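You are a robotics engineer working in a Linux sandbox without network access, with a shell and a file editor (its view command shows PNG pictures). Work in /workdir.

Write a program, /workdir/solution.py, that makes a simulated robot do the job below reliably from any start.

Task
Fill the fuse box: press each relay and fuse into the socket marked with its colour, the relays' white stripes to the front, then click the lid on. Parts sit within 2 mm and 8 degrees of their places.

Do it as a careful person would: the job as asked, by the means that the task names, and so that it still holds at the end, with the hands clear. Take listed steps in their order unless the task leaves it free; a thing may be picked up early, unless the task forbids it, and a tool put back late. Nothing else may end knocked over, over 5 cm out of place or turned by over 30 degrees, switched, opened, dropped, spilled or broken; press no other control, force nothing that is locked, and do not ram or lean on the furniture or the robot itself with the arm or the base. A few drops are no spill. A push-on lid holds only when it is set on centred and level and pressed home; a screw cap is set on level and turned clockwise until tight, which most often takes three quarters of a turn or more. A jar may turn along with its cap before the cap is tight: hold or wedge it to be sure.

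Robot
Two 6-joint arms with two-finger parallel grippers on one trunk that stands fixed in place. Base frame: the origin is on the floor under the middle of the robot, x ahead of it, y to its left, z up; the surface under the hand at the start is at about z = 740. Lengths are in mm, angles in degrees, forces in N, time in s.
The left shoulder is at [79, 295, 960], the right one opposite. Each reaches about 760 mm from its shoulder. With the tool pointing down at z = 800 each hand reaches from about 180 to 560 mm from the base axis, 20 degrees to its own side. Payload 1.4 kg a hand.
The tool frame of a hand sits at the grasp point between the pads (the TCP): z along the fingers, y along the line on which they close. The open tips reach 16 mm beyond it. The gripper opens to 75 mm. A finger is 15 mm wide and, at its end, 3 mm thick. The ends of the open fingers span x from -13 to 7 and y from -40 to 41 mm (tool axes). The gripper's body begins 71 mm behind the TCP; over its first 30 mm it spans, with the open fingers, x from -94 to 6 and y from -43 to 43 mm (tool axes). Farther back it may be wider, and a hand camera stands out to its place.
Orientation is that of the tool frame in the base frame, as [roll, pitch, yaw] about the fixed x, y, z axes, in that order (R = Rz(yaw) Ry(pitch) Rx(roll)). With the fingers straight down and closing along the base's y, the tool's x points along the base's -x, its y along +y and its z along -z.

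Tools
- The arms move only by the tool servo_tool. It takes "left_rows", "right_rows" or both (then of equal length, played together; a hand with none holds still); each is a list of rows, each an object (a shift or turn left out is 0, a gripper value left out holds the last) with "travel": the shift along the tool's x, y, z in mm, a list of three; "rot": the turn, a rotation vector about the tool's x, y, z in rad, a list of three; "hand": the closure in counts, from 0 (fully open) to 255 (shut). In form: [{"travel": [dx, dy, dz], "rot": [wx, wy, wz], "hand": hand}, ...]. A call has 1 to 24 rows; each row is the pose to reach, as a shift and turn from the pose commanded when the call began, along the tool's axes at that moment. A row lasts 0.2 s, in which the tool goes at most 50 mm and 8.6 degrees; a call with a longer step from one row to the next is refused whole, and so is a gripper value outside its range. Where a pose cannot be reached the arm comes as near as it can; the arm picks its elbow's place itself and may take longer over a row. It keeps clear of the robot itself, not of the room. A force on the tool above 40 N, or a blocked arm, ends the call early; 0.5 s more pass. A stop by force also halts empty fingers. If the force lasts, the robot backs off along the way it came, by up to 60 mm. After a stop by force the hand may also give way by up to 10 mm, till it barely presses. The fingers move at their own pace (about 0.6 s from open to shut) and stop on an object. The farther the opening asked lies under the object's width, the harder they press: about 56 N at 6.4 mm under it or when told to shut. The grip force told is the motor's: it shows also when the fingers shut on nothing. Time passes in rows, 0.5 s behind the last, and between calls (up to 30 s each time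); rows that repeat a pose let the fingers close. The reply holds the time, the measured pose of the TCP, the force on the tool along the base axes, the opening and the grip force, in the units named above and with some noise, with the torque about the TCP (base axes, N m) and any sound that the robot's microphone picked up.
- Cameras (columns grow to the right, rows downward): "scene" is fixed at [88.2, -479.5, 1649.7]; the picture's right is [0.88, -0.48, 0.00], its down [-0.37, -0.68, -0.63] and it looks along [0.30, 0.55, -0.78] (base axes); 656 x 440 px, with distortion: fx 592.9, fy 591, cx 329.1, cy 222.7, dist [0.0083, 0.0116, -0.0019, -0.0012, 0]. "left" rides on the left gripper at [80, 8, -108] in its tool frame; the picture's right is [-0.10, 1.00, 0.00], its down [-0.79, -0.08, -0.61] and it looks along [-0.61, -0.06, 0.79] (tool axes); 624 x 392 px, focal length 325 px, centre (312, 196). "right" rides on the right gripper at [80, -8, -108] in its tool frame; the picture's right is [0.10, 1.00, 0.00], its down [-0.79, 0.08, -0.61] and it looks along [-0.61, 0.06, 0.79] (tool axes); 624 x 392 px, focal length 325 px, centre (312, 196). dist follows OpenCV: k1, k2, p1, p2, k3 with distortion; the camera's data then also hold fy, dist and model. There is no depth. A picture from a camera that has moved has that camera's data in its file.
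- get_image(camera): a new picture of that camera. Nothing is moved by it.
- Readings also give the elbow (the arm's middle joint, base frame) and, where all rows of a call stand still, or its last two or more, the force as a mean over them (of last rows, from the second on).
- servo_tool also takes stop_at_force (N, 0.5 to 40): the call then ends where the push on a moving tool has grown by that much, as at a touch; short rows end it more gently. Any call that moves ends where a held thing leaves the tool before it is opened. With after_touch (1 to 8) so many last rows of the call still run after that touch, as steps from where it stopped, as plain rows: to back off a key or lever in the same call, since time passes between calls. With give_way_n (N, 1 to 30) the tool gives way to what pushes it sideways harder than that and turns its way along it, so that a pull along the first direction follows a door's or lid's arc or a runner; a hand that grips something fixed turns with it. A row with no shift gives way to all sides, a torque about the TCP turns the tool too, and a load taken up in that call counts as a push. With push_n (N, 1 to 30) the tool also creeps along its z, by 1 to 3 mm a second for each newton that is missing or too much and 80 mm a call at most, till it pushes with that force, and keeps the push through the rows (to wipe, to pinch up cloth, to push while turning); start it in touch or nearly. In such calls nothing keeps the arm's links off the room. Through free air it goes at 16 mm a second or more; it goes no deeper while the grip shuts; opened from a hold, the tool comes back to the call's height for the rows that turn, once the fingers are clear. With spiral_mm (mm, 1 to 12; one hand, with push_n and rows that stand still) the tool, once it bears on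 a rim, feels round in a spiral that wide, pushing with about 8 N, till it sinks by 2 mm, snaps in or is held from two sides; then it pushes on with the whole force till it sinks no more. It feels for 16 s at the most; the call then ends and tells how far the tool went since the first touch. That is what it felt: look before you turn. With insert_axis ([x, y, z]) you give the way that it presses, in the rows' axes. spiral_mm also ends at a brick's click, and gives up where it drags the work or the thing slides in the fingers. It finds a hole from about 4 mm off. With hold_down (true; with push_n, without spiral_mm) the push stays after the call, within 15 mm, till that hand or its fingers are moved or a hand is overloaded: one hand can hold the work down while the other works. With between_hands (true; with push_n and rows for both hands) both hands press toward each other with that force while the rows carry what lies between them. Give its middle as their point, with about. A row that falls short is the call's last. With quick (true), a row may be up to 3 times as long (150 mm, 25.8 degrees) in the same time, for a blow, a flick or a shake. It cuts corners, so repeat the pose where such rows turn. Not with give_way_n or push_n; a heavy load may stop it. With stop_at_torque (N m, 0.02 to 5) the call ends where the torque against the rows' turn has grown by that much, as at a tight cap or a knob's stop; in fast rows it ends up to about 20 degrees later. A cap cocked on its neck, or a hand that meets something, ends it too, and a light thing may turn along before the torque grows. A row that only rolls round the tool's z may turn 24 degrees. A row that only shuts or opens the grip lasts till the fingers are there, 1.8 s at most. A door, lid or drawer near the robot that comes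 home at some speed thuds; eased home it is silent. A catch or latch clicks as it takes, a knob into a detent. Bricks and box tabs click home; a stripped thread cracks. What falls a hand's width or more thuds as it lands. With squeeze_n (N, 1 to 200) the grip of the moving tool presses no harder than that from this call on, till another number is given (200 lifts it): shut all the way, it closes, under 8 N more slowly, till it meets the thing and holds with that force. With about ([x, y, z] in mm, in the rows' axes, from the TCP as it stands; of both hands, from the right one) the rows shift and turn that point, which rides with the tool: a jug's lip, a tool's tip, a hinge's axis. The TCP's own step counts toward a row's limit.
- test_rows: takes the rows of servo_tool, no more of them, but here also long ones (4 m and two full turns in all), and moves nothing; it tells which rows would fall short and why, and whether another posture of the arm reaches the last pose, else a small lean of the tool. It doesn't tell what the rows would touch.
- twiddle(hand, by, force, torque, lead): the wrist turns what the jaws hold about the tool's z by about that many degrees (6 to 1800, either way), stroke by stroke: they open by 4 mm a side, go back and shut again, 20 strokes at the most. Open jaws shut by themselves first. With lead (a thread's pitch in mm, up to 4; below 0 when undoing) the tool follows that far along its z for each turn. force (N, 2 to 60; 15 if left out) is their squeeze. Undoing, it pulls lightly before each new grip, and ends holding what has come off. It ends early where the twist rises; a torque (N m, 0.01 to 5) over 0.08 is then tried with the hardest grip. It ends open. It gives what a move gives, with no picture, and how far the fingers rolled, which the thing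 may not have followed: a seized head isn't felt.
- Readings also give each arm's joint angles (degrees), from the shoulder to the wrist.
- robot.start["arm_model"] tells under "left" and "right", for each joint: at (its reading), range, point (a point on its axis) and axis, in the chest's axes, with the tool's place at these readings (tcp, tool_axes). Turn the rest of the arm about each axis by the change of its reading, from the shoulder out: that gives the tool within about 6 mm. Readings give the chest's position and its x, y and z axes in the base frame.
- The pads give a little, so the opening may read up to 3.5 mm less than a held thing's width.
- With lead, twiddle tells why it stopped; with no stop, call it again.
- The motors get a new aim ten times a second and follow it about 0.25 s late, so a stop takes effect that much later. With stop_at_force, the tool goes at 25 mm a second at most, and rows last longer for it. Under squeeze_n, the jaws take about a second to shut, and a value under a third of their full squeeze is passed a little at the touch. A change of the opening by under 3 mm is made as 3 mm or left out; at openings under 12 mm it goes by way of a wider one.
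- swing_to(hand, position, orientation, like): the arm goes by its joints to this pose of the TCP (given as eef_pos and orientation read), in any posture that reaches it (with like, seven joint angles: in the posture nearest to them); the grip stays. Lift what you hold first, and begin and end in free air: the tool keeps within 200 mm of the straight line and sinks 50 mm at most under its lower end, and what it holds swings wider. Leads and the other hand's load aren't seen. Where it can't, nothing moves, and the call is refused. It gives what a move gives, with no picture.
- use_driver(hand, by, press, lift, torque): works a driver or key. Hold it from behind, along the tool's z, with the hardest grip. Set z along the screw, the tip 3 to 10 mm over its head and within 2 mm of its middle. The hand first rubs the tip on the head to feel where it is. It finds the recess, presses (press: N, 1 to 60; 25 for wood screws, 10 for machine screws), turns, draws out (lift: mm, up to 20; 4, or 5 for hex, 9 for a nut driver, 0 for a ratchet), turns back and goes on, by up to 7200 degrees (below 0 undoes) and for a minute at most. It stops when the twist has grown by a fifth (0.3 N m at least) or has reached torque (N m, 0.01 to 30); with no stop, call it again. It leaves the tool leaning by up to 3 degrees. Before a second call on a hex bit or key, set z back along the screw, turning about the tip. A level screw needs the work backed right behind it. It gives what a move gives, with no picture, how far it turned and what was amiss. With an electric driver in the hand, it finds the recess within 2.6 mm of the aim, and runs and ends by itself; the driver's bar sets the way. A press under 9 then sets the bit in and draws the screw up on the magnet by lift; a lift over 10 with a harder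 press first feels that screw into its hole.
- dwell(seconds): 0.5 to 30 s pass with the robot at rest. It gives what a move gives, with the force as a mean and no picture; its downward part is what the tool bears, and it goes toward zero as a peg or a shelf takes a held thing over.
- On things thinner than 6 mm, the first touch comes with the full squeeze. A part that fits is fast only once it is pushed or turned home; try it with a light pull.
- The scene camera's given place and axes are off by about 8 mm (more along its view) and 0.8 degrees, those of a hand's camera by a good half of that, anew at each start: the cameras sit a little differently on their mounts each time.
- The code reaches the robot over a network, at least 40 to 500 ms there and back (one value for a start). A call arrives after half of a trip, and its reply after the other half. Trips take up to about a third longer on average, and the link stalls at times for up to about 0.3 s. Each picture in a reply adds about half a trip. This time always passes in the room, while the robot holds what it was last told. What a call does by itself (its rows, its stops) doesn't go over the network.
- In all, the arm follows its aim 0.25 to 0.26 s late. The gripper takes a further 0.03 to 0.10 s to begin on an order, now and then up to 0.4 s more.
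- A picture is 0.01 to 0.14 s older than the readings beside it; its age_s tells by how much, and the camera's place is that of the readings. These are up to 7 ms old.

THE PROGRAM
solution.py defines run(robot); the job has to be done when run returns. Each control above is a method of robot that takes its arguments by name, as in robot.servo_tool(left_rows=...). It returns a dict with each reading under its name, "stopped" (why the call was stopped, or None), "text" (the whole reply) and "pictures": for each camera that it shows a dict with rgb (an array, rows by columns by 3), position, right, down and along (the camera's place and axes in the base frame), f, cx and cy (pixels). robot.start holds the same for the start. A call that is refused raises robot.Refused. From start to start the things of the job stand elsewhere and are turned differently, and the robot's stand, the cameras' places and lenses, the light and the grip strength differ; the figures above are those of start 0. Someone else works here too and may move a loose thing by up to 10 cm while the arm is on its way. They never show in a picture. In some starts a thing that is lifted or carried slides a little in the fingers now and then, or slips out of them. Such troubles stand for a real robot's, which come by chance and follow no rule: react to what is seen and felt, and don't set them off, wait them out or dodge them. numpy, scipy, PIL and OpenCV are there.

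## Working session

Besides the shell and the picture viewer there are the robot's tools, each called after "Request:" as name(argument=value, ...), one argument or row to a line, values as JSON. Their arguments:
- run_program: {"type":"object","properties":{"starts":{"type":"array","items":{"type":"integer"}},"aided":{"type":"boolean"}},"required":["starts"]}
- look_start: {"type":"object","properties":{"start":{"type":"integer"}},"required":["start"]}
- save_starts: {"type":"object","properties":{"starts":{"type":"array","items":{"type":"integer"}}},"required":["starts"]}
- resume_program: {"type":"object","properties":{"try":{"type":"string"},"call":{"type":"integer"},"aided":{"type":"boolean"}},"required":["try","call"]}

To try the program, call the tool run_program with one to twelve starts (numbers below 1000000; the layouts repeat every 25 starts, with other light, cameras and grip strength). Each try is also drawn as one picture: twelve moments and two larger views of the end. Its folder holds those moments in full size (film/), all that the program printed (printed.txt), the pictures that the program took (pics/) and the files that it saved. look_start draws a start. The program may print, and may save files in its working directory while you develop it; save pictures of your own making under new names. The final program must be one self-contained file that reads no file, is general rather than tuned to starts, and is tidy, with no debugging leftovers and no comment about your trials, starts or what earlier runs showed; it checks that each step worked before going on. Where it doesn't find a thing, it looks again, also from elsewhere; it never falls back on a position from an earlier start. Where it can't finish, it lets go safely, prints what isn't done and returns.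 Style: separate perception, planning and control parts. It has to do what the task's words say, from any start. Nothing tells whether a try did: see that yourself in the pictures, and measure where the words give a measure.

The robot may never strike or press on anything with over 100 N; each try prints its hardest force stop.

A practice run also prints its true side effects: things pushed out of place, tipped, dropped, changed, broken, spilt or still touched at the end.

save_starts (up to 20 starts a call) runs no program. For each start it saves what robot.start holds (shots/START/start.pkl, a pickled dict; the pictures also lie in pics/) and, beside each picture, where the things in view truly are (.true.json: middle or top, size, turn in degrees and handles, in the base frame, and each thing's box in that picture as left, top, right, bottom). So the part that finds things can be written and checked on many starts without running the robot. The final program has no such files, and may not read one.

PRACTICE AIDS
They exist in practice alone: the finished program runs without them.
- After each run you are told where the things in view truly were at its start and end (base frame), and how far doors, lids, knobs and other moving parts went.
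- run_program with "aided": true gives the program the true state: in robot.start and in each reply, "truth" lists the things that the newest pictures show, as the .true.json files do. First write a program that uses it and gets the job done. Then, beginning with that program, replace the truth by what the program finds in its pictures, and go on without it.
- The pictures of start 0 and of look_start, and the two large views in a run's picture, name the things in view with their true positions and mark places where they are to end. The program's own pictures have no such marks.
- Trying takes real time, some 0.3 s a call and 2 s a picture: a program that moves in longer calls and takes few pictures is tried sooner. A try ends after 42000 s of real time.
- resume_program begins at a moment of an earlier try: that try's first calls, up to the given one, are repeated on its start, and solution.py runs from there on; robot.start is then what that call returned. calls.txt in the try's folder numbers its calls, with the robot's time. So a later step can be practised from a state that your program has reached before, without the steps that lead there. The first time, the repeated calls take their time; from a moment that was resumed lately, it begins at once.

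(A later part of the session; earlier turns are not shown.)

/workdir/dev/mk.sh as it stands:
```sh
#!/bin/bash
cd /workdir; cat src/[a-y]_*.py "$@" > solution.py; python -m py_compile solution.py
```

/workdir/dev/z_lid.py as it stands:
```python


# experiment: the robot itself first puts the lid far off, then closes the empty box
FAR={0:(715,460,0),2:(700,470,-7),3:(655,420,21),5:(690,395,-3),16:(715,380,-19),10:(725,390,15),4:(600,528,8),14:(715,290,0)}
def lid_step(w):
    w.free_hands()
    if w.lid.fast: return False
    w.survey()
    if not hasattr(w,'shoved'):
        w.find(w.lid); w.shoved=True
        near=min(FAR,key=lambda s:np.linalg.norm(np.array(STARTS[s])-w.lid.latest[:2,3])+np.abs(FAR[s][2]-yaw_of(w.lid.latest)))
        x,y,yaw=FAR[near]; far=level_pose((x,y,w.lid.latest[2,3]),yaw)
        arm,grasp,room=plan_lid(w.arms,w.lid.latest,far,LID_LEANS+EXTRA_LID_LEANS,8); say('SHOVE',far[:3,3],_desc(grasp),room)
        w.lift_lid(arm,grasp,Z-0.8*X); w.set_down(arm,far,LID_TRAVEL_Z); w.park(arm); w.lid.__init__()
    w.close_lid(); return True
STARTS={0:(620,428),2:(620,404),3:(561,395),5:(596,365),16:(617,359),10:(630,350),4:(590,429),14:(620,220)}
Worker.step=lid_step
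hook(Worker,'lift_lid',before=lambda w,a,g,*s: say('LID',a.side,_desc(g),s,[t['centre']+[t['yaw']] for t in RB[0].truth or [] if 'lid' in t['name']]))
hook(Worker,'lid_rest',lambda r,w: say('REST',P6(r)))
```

```bash
cd /workdir && cat src/p_skills.py src/y_run.py
```

```text
# ======================================================================================
# Control: the steps of the job
# ======================================================================================

# A way to work pins into their holes: the part's tilt, how far it is drawn forward,
# how deep it is pressed meanwhile, and the ends of a sweep from side to side before that.
Entry = namedtuple("Entry", "tilt draw depth sweep")
AIMED, SWEPT = Entry(11.0, 7.0, 2.0, [0]), Entry(5.0, 5.0, 3.0, [0, -4, 4, -2, 0])
ENTRIES = [(AIMED, 2), (AIMED, 2), (SWEPT, 1.5), (SWEPT, 3.5), (AIMED, 3.5), (SWEPT, -0.5), (SWEPT, 1.5), (AIMED, 0.5),
           (SWEPT, 5), (SWEPT, -2), (SWEPT, 1.5)]


class Worker:
    def __init__(self, robot):
        self.robot, self.arms = robot, [Arm(robot, "left"), Arm(robot, "right")]
        self.box, self.holders, self.lid = Box(), [Holder(Relay), Holder(Fuse)], Lid()
        self.things = [self.box, *self.holders, self.lid]
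        self.stray, self.left_at, self.effort = None, None, Counter()

    def holder_of(self, kind):
        return next(holder for holder in self.holders if holder.kind is kind)

    # Moving and looking

    def travel(self, arm, goal, gap=None, height=TRAVEL_Z):
        """Rise, cross over everything and come down to the goal, with the other hand out of the way."""
        for other in self.arms:
            if other is not arm and hands_meet(other.goal, goal):
                self.park(other)
        shift, turn = difference(arm.goal, goal)
        up, over = raised(arm.goal, height), raised(goal, height)
        if np.linalg.norm(turn) > 50:
            way = [up, *arm.linkage.sweep(up, over), over]
        else:
            way = [up, over] if np.linalg.norm(shift[:2]) > 12 or np.linalg.norm(turn) > 15 else []
        if not arm.move(*way, goal, gap=gap) and np.linalg.norm((arm.tool - goal)[:3, 3]) > 15:
            raise Setback(f"the {arm.side} hand was stopped on its way")

    def park(self, arm):
        rest = hand_pose((340, 430 if arm.side == "left" else -430, 930), 0, 10)
        if np.linalg.norm((arm.goal - rest)[:3, 3]) > 30:
            up = raised(arm.goal, TRAVEL_Z)
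            arm.move(up, *arm.linkage.sweep(up, rest), rest)

    def nearest_arms(self, point):
        return self.arms if point[1] > 0 else self.arms[::-1]

    def look_at(self, arm, target, distance=300.0):
        """A view of a point; None where the arm can't get one."""
        tool = viewpoint(arm, target, distance)
        if tool is None:
            return None
        self.travel(arm, tool, gap=FULL_GAP)
        return arm.look()

    def find(self, thing, arms=None, whole=True, distance=300.0):
        """Look for a thing from one place after another, till it is found and, if wanted, read in whole."""
        for arm in arms or self.nearest_arms(thing.latest[:3, 3]):
            found, targets = False, search_targets(arm, thing.pose(arm)[:3, 3])
            while targets:
                target = targets.pop(0)
                view = self.look_at(arm, target, distance)
                fit = view and thing.sight(arm, view, span=160 + np.linalg.norm(target - thing.pose(arm)[:3, 3]))
                if fit:
                    thing.read(view, fit)
                    if thing.known or not whole:
                        return
                    if not found:
                        found, targets = True, search_targets(arm, thing.pose(arm)[:3, 3])
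        raise Setback(f"the {thing.name} wasn't found")

    def survey(self):
        """Find and read whatever isn't known yet, or no longer."""
        for arm in self.arms:
            if arm.side not in self.box.sightings:
                self.find(self.box, [arm], whole=False)
        for thing in (self.box, *self.holders):
            needed = thing is self.box or any(seat.holds for seat in thing.seats)
            if not thing.known or (thing.lost and needed):
                self.find(thing)

    def read_again(self, kind):
        """Read the colours of a kind's labels and parts anew, each time from closer by."""
        self.effort[kind] += 1
        for thing in (self.box, self.holder_of(kind)):
            for seat in thing.seats:
                seat.unread = seat.kind is kind and not seat.done
            self.find(thing, distance=300.0 - 35 * self.effort[kind])

    # Taking hold and letting go

    def close_in(self, arm, thing, tool, gap, side=Z):
        """Come close to a pose from one side, both in a thing's frame, looking twice on the way; gives that pose."""
        thing.attend(arm)
        for height in (60, 26):
            before = thing.pose(arm) @ tool
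            self.travel(arm, thing.pose(arm) @ shifted(tool, side * height), gap=gap)
            if not thing.sight(arm, arm.look()):
                raise Setback(f"the {thing.name} isn't where it was")
            arm.trim()
            if np.linalg.norm((thing.pose(arm) @ tool - before)[:3, 3]) > height / 2.5:
                raise Setback(f"the {thing.name} has moved")
        return thing.pose(arm) @ tool

    def take(self, arm, thing, local, grasp, width, side=Z):
        """Grip what sits at local in a thing. Gives its pose in the tool frame, or None where the fingers missed it."""
        goal = self.close_in(arm, thing, local @ grasp, min(width + 16, FULL_GAP), side)
        if arm.move(goal, pace=12) and arm.tool[2, 3] - goal[2, 3] < 6:
            arm.grip(0)
            if abs(arm.gap - width + 1) < 3:
                return inverse(arm.tool) @ thing.pose(arm) @ local
        self.let_go(arm, width)
        return None

    def lift(self, arm, load):
        arm.load = load
        arm.move(shifted(arm.goal, Z * 22), pace=9, settle=0)

    def let_go(self, arm, width):
        arm.load, self.left_at = None, arm.tool[:3, 3]
        arm.grip(min(width + 15, FULL_GAP))
        arm.move(shifted(arm.goal, Z * 45), pace=14)

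    def set_down(self, arm, place, height=TRAVEL_Z):
        """Lower the load till it bears on the bench at a place, and let go."""
        tool = arm.load.tool_for(place)
        self.travel(arm, shifted(tool, Z * 20), height=height)
        arm.trim()
        arm.move(shifted(tool, -Z * 5), pace=5)
        self.let_go(arm, arm.load.width)

    def free_hands(self):
        """Lay down what the last step has left in a hand, on a free spot of the bench."""
        for arm in self.arms:
            if isinstance(arm.load, HeldPart):
                held = arm.tool @ arm.load.grip
                spot = Obstacles(self.things).free_spot(held[1, 3])
                self.set_down(arm, shifted(resting(arm.load.kind, held[:3, :3]), spot))
            elif arm.load:
                self.set_down(arm, self.lid_rest(), LID_TRAVEL_Z)

    # Working at the box

    def line_up(self, arm, thing):
        """See the load and a thing in one picture, so that the next move sets one right to the other."""
        if not any(thing.sight(arm, arm.look(), span=span) for span in (40, 130)):
            raise Setback(f"the {thing.name} doesn't show")
        arm.trim()

    def held_in(self, arm, thing):
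        """The load's pose in a thing's frame, while it bears on that thing."""
        fit = thing.fit(arm, arm.look(), span=0)
        return inverse(fit.seen) @ inverse(arm.mount) @ arm.load.grip if fit else None

    def press(self, arm, travel):
        """Push straight down, harder and harder, on something that is travel short of home, till it clicks."""
        home = shifted(arm.goal, Z * (arm.tool[2, 3] - arm.goal[2, 3] - travel))
        for depth in range(12, 48, 5):
            if arm.clicked or not arm.move(shifted(home, -Z * depth), pace=4, settle=0) or arm.force[2] > 33:
                break
        arm.move(home, pace=8, settle=0)
        return arm.clicked

    # Relays and fuses

    def feel_pins(self, arm, socket):
        """Learn how deep the load sits in the fingers by setting its pins down beside their holes."""
        pins, before = socket.kind.pins, arm.goal
        above, down = (arm.load.tool_for(socket.pose(arm, pins + rise) @ pose(4.5 * Y)) for rise in (8, -5))
        arm.move(above, pace=8)
        self.line_up(arm, socket.thing)
        arm.move(down, pace=3)
        place = self.held_in(arm, socket.thing)
        if place is not None:
            arm.load.grip = arm.load.grip @ pose(Z * (pins - place[2, 3]))
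        arm.move(before, pace=8, settle=0)

    def try_entry(self, arm, socket, entry, behind, lead):
        """Set the front pins down behind their holes, then draw them in while the part comes upright.

        lead is how far the command runs ahead of the part during the draw. Gives the part's pose in the socket.
        """
        toe = pose((-0.4 * socket.kind.length, 0, -socket.kind.pins))

        def tool(depth, side=0.0, drawn=0.0, slant=1.0):
            shift = toe[:3, 3] * X + (*((behind, side) + drawn * lead), -depth)
            tilted = pose(shift, turn_about(-Y * slant * entry.tilt)) @ inverse(toe)
            return arm.load.tool_for(socket.pose(arm, 0) @ tilted)

        arm.move(tool(-20), tool(-8), pace=8)
        self.line_up(arm, socket.thing)
        arm.clicked = False
        sides = [side for first, last in zip(entry.sweep, entry.sweep[1:])
                 for side in np.linspace(first, last, int(abs(last - first) / 1.2) + 2)[1:]]
        shares, depth = (0.2, 0.4, 0.6, 0.8, 1, 1), entry.depth
        arm.play([tool(step) for step in (-6, -4, -2, 0, depth / 2, depth)]
                 + [tool(depth, side) for side in sides] + [tool(depth, 0, share) for share in shares]
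                 + [tool(depth + (5 - depth) * share, 0, 1 - 0.55 * share ** 2, 1 - 1.125 * share) for share in shares]
                 + [tool(6, 0, 0.35, 0)] * 2)
        place = self.held_in(arm, socket.thing)
        return place if place is None else inverse(socket.local(0)) @ place

    def insert(self, arm, socket, home):
        """Get the held part's pins into a seat and, if it is to go home, press it till it clicks."""
        socket.thing.attend(arm)
        self.travel(arm, arm.load.tool_for(socket.pose(arm, socket.kind.pins + 26)))
        self.line_up(arm, socket.thing)
        entries = [(entry, behind) for entry, behind in ENTRIES if arm.load.tracked or entry is SWEPT]
        if socket.label and not arm.load.tracked:
            self.feel_pins(arm, socket)
        # The arm is softest across its own plane, so a straight draw needs a sideways lead.
        heading = yaw_of(arm.heading(arm.tool)) - yaw_of(socket.pose(arm))
        way = -np.array([1, np.tan(np.radians(np.clip(heading - 12 * np.sign(heading), -45, 45)))])
        correction = np.zeros(2)
        for entry, behind in entries:
            place = self.try_entry(arm, socket, entry, behind, entry.draw * way + correction)
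            off, rise = (np.zeros(2), socket.kind.pins) if place is None else (place[:2, 3], place[2, 3])
            pressing = home and arm.load.clearance > 1
            if rise < 9.8 or (pressing and rise < 10.7 and np.linalg.norm(off) < 1.3):
                socket.rise, socket.fast = rise, pressing and self.press(arm, rise)
                if socket.fast or not pressing:
                    return
            else:
                correction = np.clip(correction - 0.6 * off, -3, 3)
            clear = arm.load.tool_for(socket.pose(arm, socket.kind.pins + 6))
            arm.move(raised(arm.goal, clear[2, 3]), pace=5, settle=0)
            if rise > socket.kind.pins + 6:  # Something lies in the way.
                break
        socket.jams += 1
        raise Setback(f"the {arm.load.name} doesn't go into {socket}")

    def check_seat(self, arm, socket):
        """Measure how far the part in a socket stands above home; it is fast if it clicked and is down."""
        view = arm.look()
        fit = socket.thing.sight(arm, view, span=40, without=socket)
        part = fit and socket.fit_part(view, fit, socket.holds)
        if part and part.support > 0.55:
            socket.rise = max((inverse(fit.seen) @ part.seen)[2, 3], 0)
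            socket.fast &= socket.rise < 4
        if socket.fast:
            socket.rise = 0.0

    def seat(self, arm, socket, home=False):
        self.insert(arm, socket, home)
        socket.holds = arm.load.colour
        self.let_go(arm, arm.load.width)
        self.check_seat(arm, socket)

    def pick(self, carry):
        arm, source = carry.arm, carry.source
        kind, colour = source.kind, source.holds
        grip = self.take(arm, source.thing, source.local(), grasp_of(kind, carry.lean), kind.width)
        source.holds, source.rise, source.fast = None, 0.0, False
        if grip is None:
            raise Setback(f"the fingers missed the {colour} {kind.name}")
        self.lift(arm, HeldPart(kind, colour, kind.width, grip))

    def carry(self, carry):
        arm, source, socket = carry.arm, carry.source, carry.socket
        try:
            self.pick(carry)
            self.seat(arm, socket, home=arm.load.colour == socket.label)
        except Setback:
            if arm.load:
                self.seat(arm, source)
            elif source.thing is not self.box and not source.holds:
                source.unread = True  # The part may still be in its slot, or have fallen back in.
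            raise

    # Parts that have fallen

    def scan(self, target, distance=300.0):
        """What the nearer arm sees around a point; None where it can't look there."""
        arm = self.nearest_arms(target)[0]
        view = self.look_at(arm, target, distance)
        return view and Scan(arm, view, self.things)

    def search(self, kind, colour):
        """Look over the bench for a missing part, closely at whatever may be it, till it shows in a seat or astray."""
        near, checked = self.holder_of(kind).latest[:3, 3] if self.left_at is None else self.left_at, []
        for target in bench_targets(near):
            wide = self.scan(target)
            if wide and wide.note_seat(kind, colour):
                return
            for spot in sorted(wide.spots(kind, colour) if wide else [], key=lambda spot: np.linalg.norm(spot - near)):
                if all(np.linalg.norm(spot - other) > 25 for other in checked):
                    checked.append(spot)
                    close = self.scan(spot, 200)
                    if close and close.note_seat(kind, colour):
                        return
                    self.stray = close and close.identify(kind, colour, spot)
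                    if self.stray:
                        return
        self.effort[kind, colour] += 12
        raise Setback(f"the {colour} {kind.name} wasn't found")

    def drag(self, stray, arm, tool, shift):
        """Draw a part that no grip fits into the open, with the shut fingertips on top of it."""
        goal = shifted(self.close_in(arm, stray, tool, 40), -Z * 6)
        arm.grip(0)
        arm.move(goal, pace=8)
        arm.move(shifted(goal, shift), pace=8)
        self.let_go(arm, 0)

    def regrasp(self, stray, arm, grasp, width, end):
        """Take the stray to a seat, or to a pose on the bench."""
        grip = self.take(arm, stray, stray.local, grasp, width)
        if grip is None:
            raise Setback(f"the fingers missed the {stray.name}")
        self.lift(arm, HeldPart(stray.kind, stray.colour, width, grip))
        if isinstance(end, Seat):
            self.seat(arm, end)
        else:
            self.set_down(arm, end)

    def recover(self, kind, colour):
        """Find a missing part or, once it is found, bring it one move nearer to a seat."""
        self.effort[kind, colour] += 1
        if self.lid.lost:
            self.find(self.lid)
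        stray, self.stray, obstacles = self.stray, None, Obstacles(self.things)
        if not stray or (stray.kind, stray.colour) != (kind, colour):
            return self.search(kind, colour)
        self.left_at = stray.latest[:3, 3]
        if move := Regrasp(self.arms, self.box.seats + self.holder_of(kind).seats, obstacles, stray).first_move:
            self.regrasp(stray, *move)
        elif drag := plan_drag(self.arms, obstacles, stray):
            self.drag(stray, *drag)
        else:
            self.effort[kind, colour] += 12
            raise Setback(f"the {stray.name} is out of reach")

    # The lid

    def lid_rest(self):
        return lid_rest(self.arms, Obstacles([self.box, *self.holders]), self.box, self.lid)

    def lift_lid(self, arm, grasp, side=Z):
        grip = self.take(arm, self.lid, np.eye(4), grasp, HANDLE[1], side)
        if grip is None:
            raise Setback("the fingers missed the lid's handle")
        self.lift(arm, Load("lid", lid_pieces(), HANDLE[1], grip))

    def fetch_lid(self):
        """Bring a lid that stands far off nearer. It is approached from the front, so that it stays in sight."""
        rest = self.lid_rest()
        arm, grasp, room = plan_lid(self.arms, self.lid.latest, rest, LID_LEANS + EXTRA_LID_LEANS, FAIR_ROOM)
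        if room < 0 or rest is self.lid.latest:
            raise Setback("the lid is out of reach")
        self.lift_lid(arm, grasp, Z - 0.8 * X)
        self.set_down(arm, rest, LID_TRAVEL_Z)

    def centre_lid(self, arm):
        """Nudge the lid while it rides on the box's rim; true once it has sunk over the rim."""
        for _ in range(4):
            place = self.held_in(arm, self.box)
            if arm.clicked or place is None or np.abs((place - LID_HOME)[:3, 3]).max() < 5:
                return arm.clicked or place is not None
            nudge = LID_HOME @ inverse(level_pose((*place[:2, 3], LID_HOME[2, 3]), yaw_of(place)))
            arm.move(self.box.pose(arm) @ nudge @ inverse(self.box.pose(arm)) @ arm.goal, pace=2)
        return False

    def close_lid(self):
        self.find(self.lid)
        arm, grasp, room = plan_lid(self.arms, self.lid.latest, self.box.latest @ LID_HOME)
        if room < FAIR_ROOM:
            return self.fetch_lid()
        self.lift_lid(arm, grasp)

        def tool(above):
            return arm.load.tool_for(shifted(self.box.pose(arm) @ LID_HOME, Z * above))

        rim = LID_HEIGHT - LID_HOME[2, 3]
        self.box.attend(arm)
        self.travel(arm, tool(rim + 36), height=LID_TRAVEL_Z)
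        self.line_up(arm, self.box)
        for _ in range(4):
            arm.move(tool(rim + 8), pace=10)
            self.line_up(arm, self.box)
            arm.clicked = False
            arm.move(tool(0), pace=3)
            if self.centre_lid(arm) and self.press(arm, 1.5):
                self.lid.fast = True
                self.let_go(arm, HANDLE[1])
                return
        raise Setback("the lid doesn't click on")

    # The whole job

    def step(self):
        """Do the next thing that the job needs; false where there is nothing more that can be done."""
        self.free_hands()
        if self.lid.fast:
            return False
        self.survey()
        missing, spare = count_parts(self.box, self.holders)
        misread = [kind for kind, _ in missing if kind in dict(spare) and self.effort[kind] < 3]
        router = Router(self.arms, self.box, self.holders)
        carry = router.next_carry()
        patience = 12 if carry and not carry.socket.jams else 40
        sought = [part for part in missing if self.effort[part] < patience]
        if misread:
            self.read_again(misread[0])
        elif sought:
            self.recover(*sought[0])
        elif carry:
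            self.carry(carry)
        elif stranded := router.stranded():
            self.pick(stranded)  # The next step lays it on the bench, from where it goes on like a fallen part.
        elif all(seat.done for seat in self.box.seats):
            self.close_lid()
        else:
            return False
        return True

    def withdraw(self):
        self.free_hands()
        for arm in self.arms:
            self.park(arm)

    def undone(self):
        """What is left of the job, in words."""
        sockets = [f"{seat} isn't filled" for seat in self.box.seats if not seat.done]
        return sockets + ([] if self.lid.fast else ["the lid isn't on"])


# ======================================================================================
# Control: the job from start to end
# ======================================================================================

MOST_STEPS, MOST_SETBACKS_IN_A_ROW = 120, 12


def attempt(worker, action):
    """The result of an action; None after a setback."""
    try:
        return action()
    except (Setback, worker.robot.Refused) as setback:
        print(f"Setback: {setback}.")
        if isinstance(setback, Slip):
            worker.left_at = setback.place
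        return None


def run(robot):
    worker, setbacks = Worker(robot), 0
    for _ in range(MOST_STEPS):
        going = attempt(worker, worker.step)
        setbacks = setbacks + 1 if going is None else 0
        if going is False or setbacks == MOST_SETBACKS_IN_A_ROW:
            break
    attempt(worker, worker.withdraw)
    undone = worker.undone()
    print("Not done: " + "; ".join(undone) + "." if undone else "All relays and fuses are in and the lid is on.")
```

```bash
cd /workdir && cat src/k_plan.py src/m_arm.py; cat dev/dbg.py
```

```text
# ======================================================================================
# Planning: grasps, views and the order of the parts
# ======================================================================================

TRAVEL_Z, LID_TRAVEL_Z, LOWEST_VIEW_Z = 860.0, 882.0, 830.0
ROOM, FAIR_ROOM, LEAST_ROOM = 36.0, 15.0, 3.0
# The hand's leans, the best first. The extra ones reach more, but are no good for work at the box.
LEANS, EXTRA_LEANS = (20, 24, 28, 32, 36, 16, 12, 8), (0, 41, -8, 46, -16)
LID_LEANS, EXTRA_LID_LEANS = (26, 30, 34), (38, 42, 46, 50, 54, 58, 62)


def hands_meet(first, second):
    """Whether two hands at these poses would be in each other's way."""
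    sides = [apply(tool, [TIPS[:3, 3], WRIST])[:, 1] for tool in (first, second)]
    return np.abs(sides[0][:, None] - sides[1]).min() < 330


def grasp_of(kind, lean):
    """The tool in a part's frame: the fingertips end a little above its underside."""
    return hand_pose((0, 0, 22.5 if kind is Relay else 21.5), 0, lean)


def lid_grasp(lean):
    """The tool in the lid's frame: the fingertips are on the ends of the handle."""
    return hand_pose((-5, 0, 19.5), 0, lean)


def room_at(arm, tools, height=TRAVEL_Z):
    """The least joint margin at these poses and on the way up from them."""
    return min(arm.margin(each) for tool in tools for each in (tool, raised(tool, height)))


def choose_lean(room_with, leans, enough):
    """The first lean that leaves enough room, else the one that leaves the most; and that room."""
    options = []
    for lean in leans:
        options.append((room_with(lean), lean))
        if options[-1][0] >= enough:
            break
    return max(options)[::-1]


def viewpoint(arm, target, distance):
    """A pose from which a point shows clear of the fingers; None where the arm reaches none."""
    out = target - arm.linkage.points[0]
    ahead = arm.mount[:3, 3] + distance * turn_about(-Y * 21) @ Z
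    for lean in (0, 10, 20, 30, 38):
        for share in (0, 0.5, 1):
            turn = hand_pose((0, 0, 0), share * np.degrees(np.arctan2(out[1], out[0])), lean)
            tool = raised(shifted(turn, target - apply(turn, ahead)), LOWEST_VIEW_Z)
            if room_at(arm, [tool]) > 12:
                return tool
    return None


def search_targets(arm, near):
    """Points to look at for a thing: where it is expected, around there, then all the bench on that arm's side."""
    side = 1 if arm.side == "left" else -1
    bench = [np.array([x, side * y, near[2]]) for x in (380, 560) for y in (0, 200, 400)]
    around = [near + shift for shift in (0 * X, 70 * side * Y, -50 * X, -70 * side * Y, 50 * X)]
    return around[:2] + sorted(around[2:] + bench, key=lambda point: np.linalg.norm(point - near))


class Carry(namedtuple("Carry", "arm source socket lean room")):
    """One arm takes a part from one seat to another."""

    @property
    def ease(self):
        return min(self.room, ROOM) - 0.3 * abs(self.lean - LEANS[0])


class Router:
    """The parts' ways to their sockets. Where no arm reaches both ends well, a part rests in free seats between."""
    COST_OF_RESTS, COST_OF_SLOT = (0, 3, 15), 9

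    def __init__(self, arms, box, holders):
        self.arms, self.box, self.holders = arms, box, holders
        self.room, self.carry = cache(self.room), cache(self.carry)

    def room(self, arm, seat, lean):
        return room_at(arm, [seat.pose(arm) @ grasp_of(seat.kind, lean)])

    def carry(self, source, socket, leans=LEANS, enough=ROOM):
        """The easier carry of the two arms'."""
        def carry_of(arm):
            return Carry(arm, source, socket, *choose_lean(
                lambda lean: min(self.room(arm, source, lean), self.room(arm, socket, lean)), leans, enough))

        return max(map(carry_of, self.arms), key=lambda carry: carry.ease)

    def worth(self, route):
        slots = sum(carry.socket.thing is not self.box for carry in route)
        return min(carry.ease for carry in route) - self.COST_OF_RESTS[len(route) - 1] - self.COST_OF_SLOT * slots

    def first_carry(self, source, socket):
        """The first carry of the best way from a seat to a socket; None where there is no way."""
        direct = self.carry(source, socket)
        if direct.room >= ROOM - (14 if source.thing is self.box else 6):
            return direct
        stops = [seat for thing in (self.box, *self.holders) for seat in thing.seats
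                 if seat.kind is socket.kind and seat.free and seat is not socket]
        routes = ([self.carry(*ends) for ends in pairwise((source, *rests, socket))]
                  for count in range(len(self.COST_OF_RESTS)) for rests in permutations(stops, count))
        ways = [route for route in routes if min(carry.room for carry in route) > LEAST_ROOM]
        return max(ways, key=self.worth)[0] if ways else None

    def next_carry(self):
        """The next carry, or None. Parts that rest in the box come first, and so do sockets far from their holder."""
        sides = {holder.kind: holder.latest[1, 3] for holder in self.holders}
        sockets = sorted(self.box.seats, key=lambda seat: -abs(seat.pose(self.arms[0])[1, 3] - sides[seat.kind]))
        for thing, socket in product((self.box, *self.holders), sockets):
            carries = filter(None, (self.first_carry(source, socket) for source in thing.seats if socket.takes(source)))
            if carry := max(carries, key=lambda carry: carry.ease, default=None):
                return carry
        return None

    def stranded(self):
        """A carry that only lifts a part which a socket asks for, for when no way by seats is left; or None."""
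        lifts = (self.carry(source, source, LEANS + EXTRA_LEANS, FAIR_ROOM)
                 for thing in (self.box, *self.holders) for source in thing.seats
                 if any(socket.takes(source) for socket in self.box.seats))
        return next((lift for lift in lifts if lift.room > LEAST_ROOM), None)


def plan_lid(arms, start, end, leans=LID_LEANS, enough=ROOM):
    """The arm that has the most room to bring the lid from one pose to another, its grasp, and that room."""
    def lean_of(arm):
        return choose_lean(lambda lean: room_at(arm, [start, end] @ lid_grasp(lean), LID_TRAVEL_Z), leans, enough)

    lean, room, arm = max(((*lean_of(arm), arm) for arm in arms), key=lambda option: option[1])
    return arm, lid_grasp(lean), room


def lid_rest(arms, obstacles, box, lid):
    """The nearest clear pose beside the box from which the lid goes onto it with room to spare."""
    home, half = box.latest @ LID_HOME, lid.body()[0].half
    rim = [(x * half[0], y * half[1], -LID_HEIGHT) for x, y in product(np.linspace(-1, 1, 21), repeat=2)]
    places = [shifted(home, (x, y, BENCH_Z + LID_HEIGHT - home[2, 3]))
              for x, y in product(range(-50, 111, 20), range(-500, 501, 20))]
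    for place in sorted(places, key=lambda place: np.linalg.norm((place - lid.latest)[:3, 3])):
        if obstacles.distance(apply(place, rim)).min() > 12 and plan_lid(arms, place, home)[2] > 2 * FAIR_ROOM:
            return place
    return lid.latest


def count_parts(box, holders):
    """By kind and colour: the parts that a socket asks for and no seat holds, and those that no socket asks for."""
    wanted = Counter((seat.kind, seat.label) for seat in box.seats)
    held = Counter((seat.kind, seat.holds) for thing in (box, *holders) for seat in thing.seats if seat.holds)
    return list(wanted - held), list(held - wanted)


# ======================================================================================
# Control: one arm with its gripper and camera
# ======================================================================================

FULL_GAP = 75.0
TRUNK_FRONT = 180.0


class Setback(Exception):
    """A step didn't work."""


class Slip(Setback):
    """A hand has lost its load near a place."""

    def __init__(self, load, place):
        super().__init__(f"the {load.name} slipped out of the fingers")
        self.place = place


def rows_between(first, second, pace, turn_pace):
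    shift, turn = difference(first, second)
    return max(np.linalg.norm(shift) / pace, np.linalg.norm(turn) / turn_pace, 1e-6)


class Linkage:
    """The arm's joints, to tell which poses it reaches."""
    JOINTS, ELBOW = [0, 1, 3, 4, 5, 6], 2

    def __init__(self, start, side):
        model, chest = start["arm_model"][side], np.array(start["chest position"])
        self.rest, self.limits = np.array(model["at"])[self.JOINTS], np.array(model["range"])[self.JOINTS]
        self.points = np.array(model["point"])[self.JOINTS] + chest
        self.axes = unit(np.array(model["axis"])[self.JOINTS])
        self.tool = pose(model["tcp"] + chest, Rotation.from_matrix(np.array(model["tool_axes"]).T).as_matrix())

    def forward(self, angles):
        """The tool's pose and how it changes with each joint."""
        chain, points, axes = np.eye(4), [], []
        turns = turn_about(self.axes * (angles - self.rest)[:, None])
        for point, axis, turn in zip(self.points, self.axes, turns):
            points.append(apply(chain, point))
            axes.append(chain[:3, :3] @ axis)
            chain = chain @ pose(point - turn @ point, turn)
        tool = chain @ self.tool
        return tool, np.c_[np.radians(np.cross(axes, tool[:3, 3] - points)), axes].T

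    def angles(self, goal):
        """Joint angles that reach a pose, or None."""
        angles, scale = self.rest.copy(), np.array([1, 1, 1, 3, 3, 3])
        for _ in range(30):
            tool, jacobian = self.forward(angles)
            error, jacobian = np.concatenate(difference(tool, goal)) * scale, jacobian * scale[:, None]
            if np.linalg.norm(error) < 0.05:
                return angles
            change = np.linalg.solve(jacobian.T @ jacobian + 0.01 * np.eye(6), jacobian.T @ error)
            angles += change * min(1, 25 / np.abs(change).max())
        return None

    def margin(self, goal):
        """Degrees left to the nearest joint limit at a pose; below 0 where it isn't reached.

        It counts less near full stretch, where the elbow's angle buys little reach, and near or far across the trunk.
        """
        angles = self.angles(goal)
        if angles is None:
            return -90.0
        bend = angles[self.ELBOW] - self.limits[self.ELBOW, 0]
        ahead = min((x - TRUNK_FRONT for x, y, _ in apply(goal, HAND_CORNERS) if abs(y) < 440), default=90)
        across = -goal[1, 3] * np.sign(self.points[0, 1])
        return min(*(angles - self.limits[:, 0]), *(self.limits[:, 1] - angles),
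                   bend ** 2 / 42, 3 * ahead, (230 - across) / 2)

    def sweep(self, first, second):
        """Poses on the joints' own way from one pose to another, none lower than these."""
        start, end = self.angles(first), self.angles(second)
        if start is None or end is None:
            return []
        poses = [self.forward(start + share * (end - start))[0] for share in np.linspace(0, 1, 7)[1:-1]]
        return [raised(tool, min(first[2, 3], second[2, 3])) for tool in poses]


class Arm:
    """Poses here are believed ones: the readings, turned about the wrist by the sag seen in pictures."""

    def __init__(self, robot, side):
        self.robot, self.side = robot, side
        self.linkage = Linkage(robot.start, side)
        self.sag, self.load, self.clicked = 2.0 * Y, None, False
        self.take(robot.start)
        self.trim()
        picture = robot.start["pictures"][side]
        self.balance = colour_balance(picture)
        view = View(picture, self.balance)
        self.told_mount, self.mount_fits = inverse(self.read) @ view.told, []
        self.calibrate(view)

    def calibrate(self, view):
        """Find the camera's place on the hand; the best of the first few pictures counts."""
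        self.mount_fits.append(fit_fingers(view, self.told_mount, self.gap))
        self.mount = inverse(best_of(self.mount_fits).seen)

    def take(self, reply):
        """Note a reply's readings."""
        self.clicked |= any(word in str(reply.get("heard")) for word in ("snap", "click"))
        turn = Rotation.from_euler("xyz", reply[self.side + "_orientation"], degrees=True).as_matrix()
        self.read = pose(reply[self.side + "_eef_pos"], turn)
        self.gap, self.force = reply[self.side + "_finger_gap"], np.array(reply[self.side + "_ft_force"])

    def heading(self, tool):
        """The turn about the vertical from the base's x to the arm's plane."""
        out = apply(tool, WRIST) - self.linkage.points[0]
        return turn_about(Z * np.degrees(np.arctan2(out[1], out[0])))

    def sagged(self, tool, sign):
        wrist, turn = apply(tool, WRIST), turn_about(sign * self.heading(tool) @ self.sag)
        return pose(wrist - turn @ wrist, turn) @ tool

    @property
    def tool(self):
        return self.sagged(self.read, 1)

    @property
    def goal(self):
        return self.sagged(self.aim, 1)

    @property
    def camera(self):
        return self.tool @ self.mount

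    def margin(self, goal):
        return self.linkage.margin(self.sagged(goal, -1))

    def level_by(self, seen):
        """Learn the sag from the seen pose of a thing that is known to be level."""
        for _ in range(2):
            up = (self.camera @ seen)[:3, 2]
            self.sag += self.heading(self.read).T @ np.degrees(np.cross(up, Z))

    def look(self):
        """A view from the hand, with the hand and its load masked."""
        view = View(self.robot.get_image(camera=self.side)["pictures"][self.side], self.balance)
        if len(self.mount_fits) < 4 and self.gap > FULL_GAP - 2:
            self.calibrate(view)
        cover_hand(view, self.mount, self.gap)
        if self.load:
            self.load.track(self, view)
        return view

    def trim(self):
        """Take the command's present lead over the readings as the one to keep."""
        self.aim = self.read

    def play(self, goals, gap=None):
        """Go through poses, a row each, or more where one would be too long; true if nothing stopped the arm."""
        corners, poses = [self.aim] + [self.sagged(goal, -1) for goal in goals], []
        for last, corner in zip(corners, corners[1:]):
            count = int(rows_between(last, corner, 48, 8.2)) + 1
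            poses += [between(last, corner, (row + 1) / count) for row in range(count)]
        for first in range(0, len(poses), 24):
            batch, before = poses[first:first + 24], self.tool
            steps = [inverse(self.aim) @ row for row in batch]
            rows = [{"travel": step[:3, 3].tolist(), "rot": np.radians(turn_vector(step)).tolist()} for step in steps]
            if gap is not None:
                for row in rows:
                    row["hand"] = int(round(np.clip(254 * (1 - gap / FULL_GAP), 0, 255))) if gap else 255
            reply = self.robot.servo_tool(**{self.side + "_rows": rows})
            self.take(reply)
            self.aim = pose(batch[-1][:3, 3], turn_about(turn_vector(batch[-1])))
            stopped = reply["stopped"] or "out of reach" in reply["text"]
            if stopped:
                self.trim()
            if self.load and (self.gap < self.load.width - 4 or "left the tool" in str(stopped)):
                lost, self.load = self.load, None
                raise Slip(lost, between(before, self.tool, 0.6)[:3, 3])
            if stopped:
                return False
        return True

    def move(self, *goals, pace=35.0, gap=None, settle=1):
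        """Go in straight lines through the goals, at most pace mm a row, and ease into the last."""
        corners = [self.goal, *goals]
        lengths = [rows_between(last, corner, pace, 6.5) for last, corner in zip(corners, corners[1:])]
        marks = np.r_[0, np.cumsum(lengths)]
        count = int(np.ceil(marks[-1])) + 2
        speeds = np.minimum(np.minimum(0.5 * np.arange(1, count + 1), 0.25 * 2.0 ** np.arange(count)[::-1]), 1)
        poses = []
        for way in np.cumsum(speeds) / speeds.sum() * marks[-1]:
            leg = min(np.searchsorted(marks, way), len(lengths)) - 1
            poses.append(between(corners[leg], corners[leg + 1], (way - marks[leg]) / lengths[leg]))
        return self.play(poses + poses[-1:] * settle, gap)

    def grip(self, gap):
        return self.play([self.goal] * 2, gap)




# ---- dev instrumentation
import pickle, time, traceback
np.set_printoptions(suppress=True,precision=2,linewidth=200)
LOG=[]; RB=[None]
class Rec:
    def __init__(s,robot): s.r=robot; s.start=robot.start; s.Refused=robot.Refused; s.last=robot.start; s.truth=robot.start.get('truth'); s.n=0
    def __getattr__(s,name):
        def call(**kw):
            r=getattr(s.r,name)(**kw); s.n+=1
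            q=r
            if name=='get_image':
                q=dict(r); q['pictures']={c:{**p,'rgb':cv2.imencode('.png',p['rgb'])[1]} for c,p in r['pictures'].items()}
            LOG.append(dict(name=name,kw=kw,r=q,last=s.last,n=s.n))
            if name=='get_image': s.truth=r.get('truth')
            elif name!='test_rows':
                s.last=r
                x=[l for l in r['text'].split('\n') if not l.startswith(('left_','right_','chest','time_s','left joints','right joints','stops so'))]
                if x: say('REPLY',x)
            return r
        return call
def P6(T): return np.r_[T[:3,3],turn_vector(T)]
TRACE=open('trace.txt','w')
_print=print
def say(*a): _print(f'[{RB[0].n} {RB[0].last["time_s"]:.0f}s]',*a,flush=True,file=TRACE)
def print(*a): _print(*a); say('PRINT',*a)
def hook(owner,name,after=None,before=None):
    isdict=isinstance(owner,dict); old=owner[name] if isdict else getattr(owner,name)
    def new(*a,**k):
        if before: before(*a,**k)
        r=old(*a,**k)
        if after: after(r,*a,**k)
        return r
    if isdict: owner[name]=new
    else: setattr(owner,name,new)
def mark(**k):
    if LOG: LOG[-1].setdefault('marks',[]).append(k)
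def _sight(f,t,arm,view,**k):
    say('  see',t.name,arm.side,*((P6(t.latest),'sup %.2f'%f.support,f.count,'sag',arm.sag[:2]) if f else ('NONE',)))
    mark(what='sight',name=t.name,seen=f and f.seen,mount=arm.mount,camera=arm.camera,gap=arm.gap,seats=[(s.holds,s.rise) for s in t.seats])
hook(Thing,'sight',_sight)
def _track(f,l,arm,view):
    say('  held',P6(inverse(l.first)@l.grip),'sup %.2f'%f.support,f.count)
    mark(what='track',first=l.first,grip=l.grip,mount=arm.mount,colour=l.pieces[0].colour,width=l.width)
hook(Load,'track',_track)
hook(Arm,'calibrate',lambda r,a,v: say('  mount',a.side,P6(inverse(a.told_mount)@inverse(a.mount_fits[-1].seen))[:3],'%.2f'%a.mount_fits[-1].support))
hook(Worker,'find',lambda r,w,t,*a,**k: say('FOUND',t.name,[s.label or s.holds for s in t.seats]))
hook(Worker,'carry',before=lambda w,c: say('CARRY',c.arm.side,c.source.holds,'from',c.source.thing.name,c.source.place,'to',c.socket,'lean',c.lean,'room %.0f'%c.room))
hook(Worker,'held_in',lambda r,w,a,t: say('  inbox',None if r is None else P6(r),'F',a.force,'lead',(a.aim-a.read)[:3,3]))
hook(Worker,'take',lambda r,w,a,t,lo,g,*x,**k: say('  took',None if r is None else P6(g@r),'gap',a.gap))
hook(Worker,'press',lambda r,w,a,h: say('  pressed',r,[(e['n'],e['r'][a.side+'_ft_force'][2]) for e in LOG[-8:] if e['name']=='servo_tool']))
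hook(Worker,'check_seat',lambda r,w,a,s: say('  seat',s,'(%s)'%s.label,s.holds,'rise %.1f'%s.rise,s.fast))
hook(Worker,'try_entry',lambda r,w,a,s,e,o,l: say('ENTRY',s.kind.name,a.side,'swept' if e is SWEPT else 'aimed',o,l,None if r is None else P6(r)))
hook(Worker,'feel_pins',lambda r,w,a,s: say('FELT',P6(inverse(a.load.first)@a.load.grip)))
hook(Worker,'read_again',before=lambda w,k: say('READ AGAIN',k.name))
def _true(name): return [(t['centre'],t['yaw'],t['tilt']) for t in RB[0].truth or [] if t['name']==name and (t['tilt']>20 or not 763<t['centre'][2]<790)]
hook(Worker,'search',lambda r,w,k,c: say('STRAY',c,k.name,w.stray and (P6(w.stray.latest),'pins',-(w.stray.latest@w.stray.local)[:3,2]),_true(c+' '+k.name)))
hook(Scan,'note_seat',lambda r,sc,k,c: r and say('IN SEAT',[(str(s),round(s.rise,1)) for t in sc.things for s in t.seats if s.holds==c and not s.done]))
hook(Scan,'identify',lambda r,sc,k,c,sp: say('  identify',sp,r and P6(r.latest)))
def _desc(t):
    f=np.cross(t[:3,1],Z); return 'yaw %.0f lean %.0f'%(np.degrees(np.arctan2(f[1],f[0])),np.degrees(np.arcsin(t[:3,2]@unit(f))))
def _regrasp(r,R,arms,seats,O,st):
    m=R.first_move
    say('REGRASP',m and (m[0].side,m[2],_desc(st.latest@st.local@m[1]),'->',str(m[3]) if isinstance(m[3],Seat) else (m[3][:3,3],-m[3][:3,2],_desc(m[3]@m[1])),R.worth))
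hook(Regrasp,'__init__',_regrasp)
hook(Worker,'drag',before=lambda w,st,a,t,sh: say('DRAG',a.side,_desc(st.latest@t),sh))
_run=run
def run(robot):
    RB[0]=Rec(robot); t0=time.process_time()
    try: _run(RB[0])
    except Exception: say('CRASH',traceback.format_exc()); _print('CRASH')
    finally:
        say('END cpu %.0f'%(time.process_time()-t0),'pictures',sum(e['name']=='get_image' for e in LOG))
        pickle.dump(LOG,open('log.pkl','wb'))
```

```bash
cd /workdir && cp -r src keep/src031 && dev/mk.sh dev/dbg.py dev/z_lid.py && echo built
```

```text
built
```

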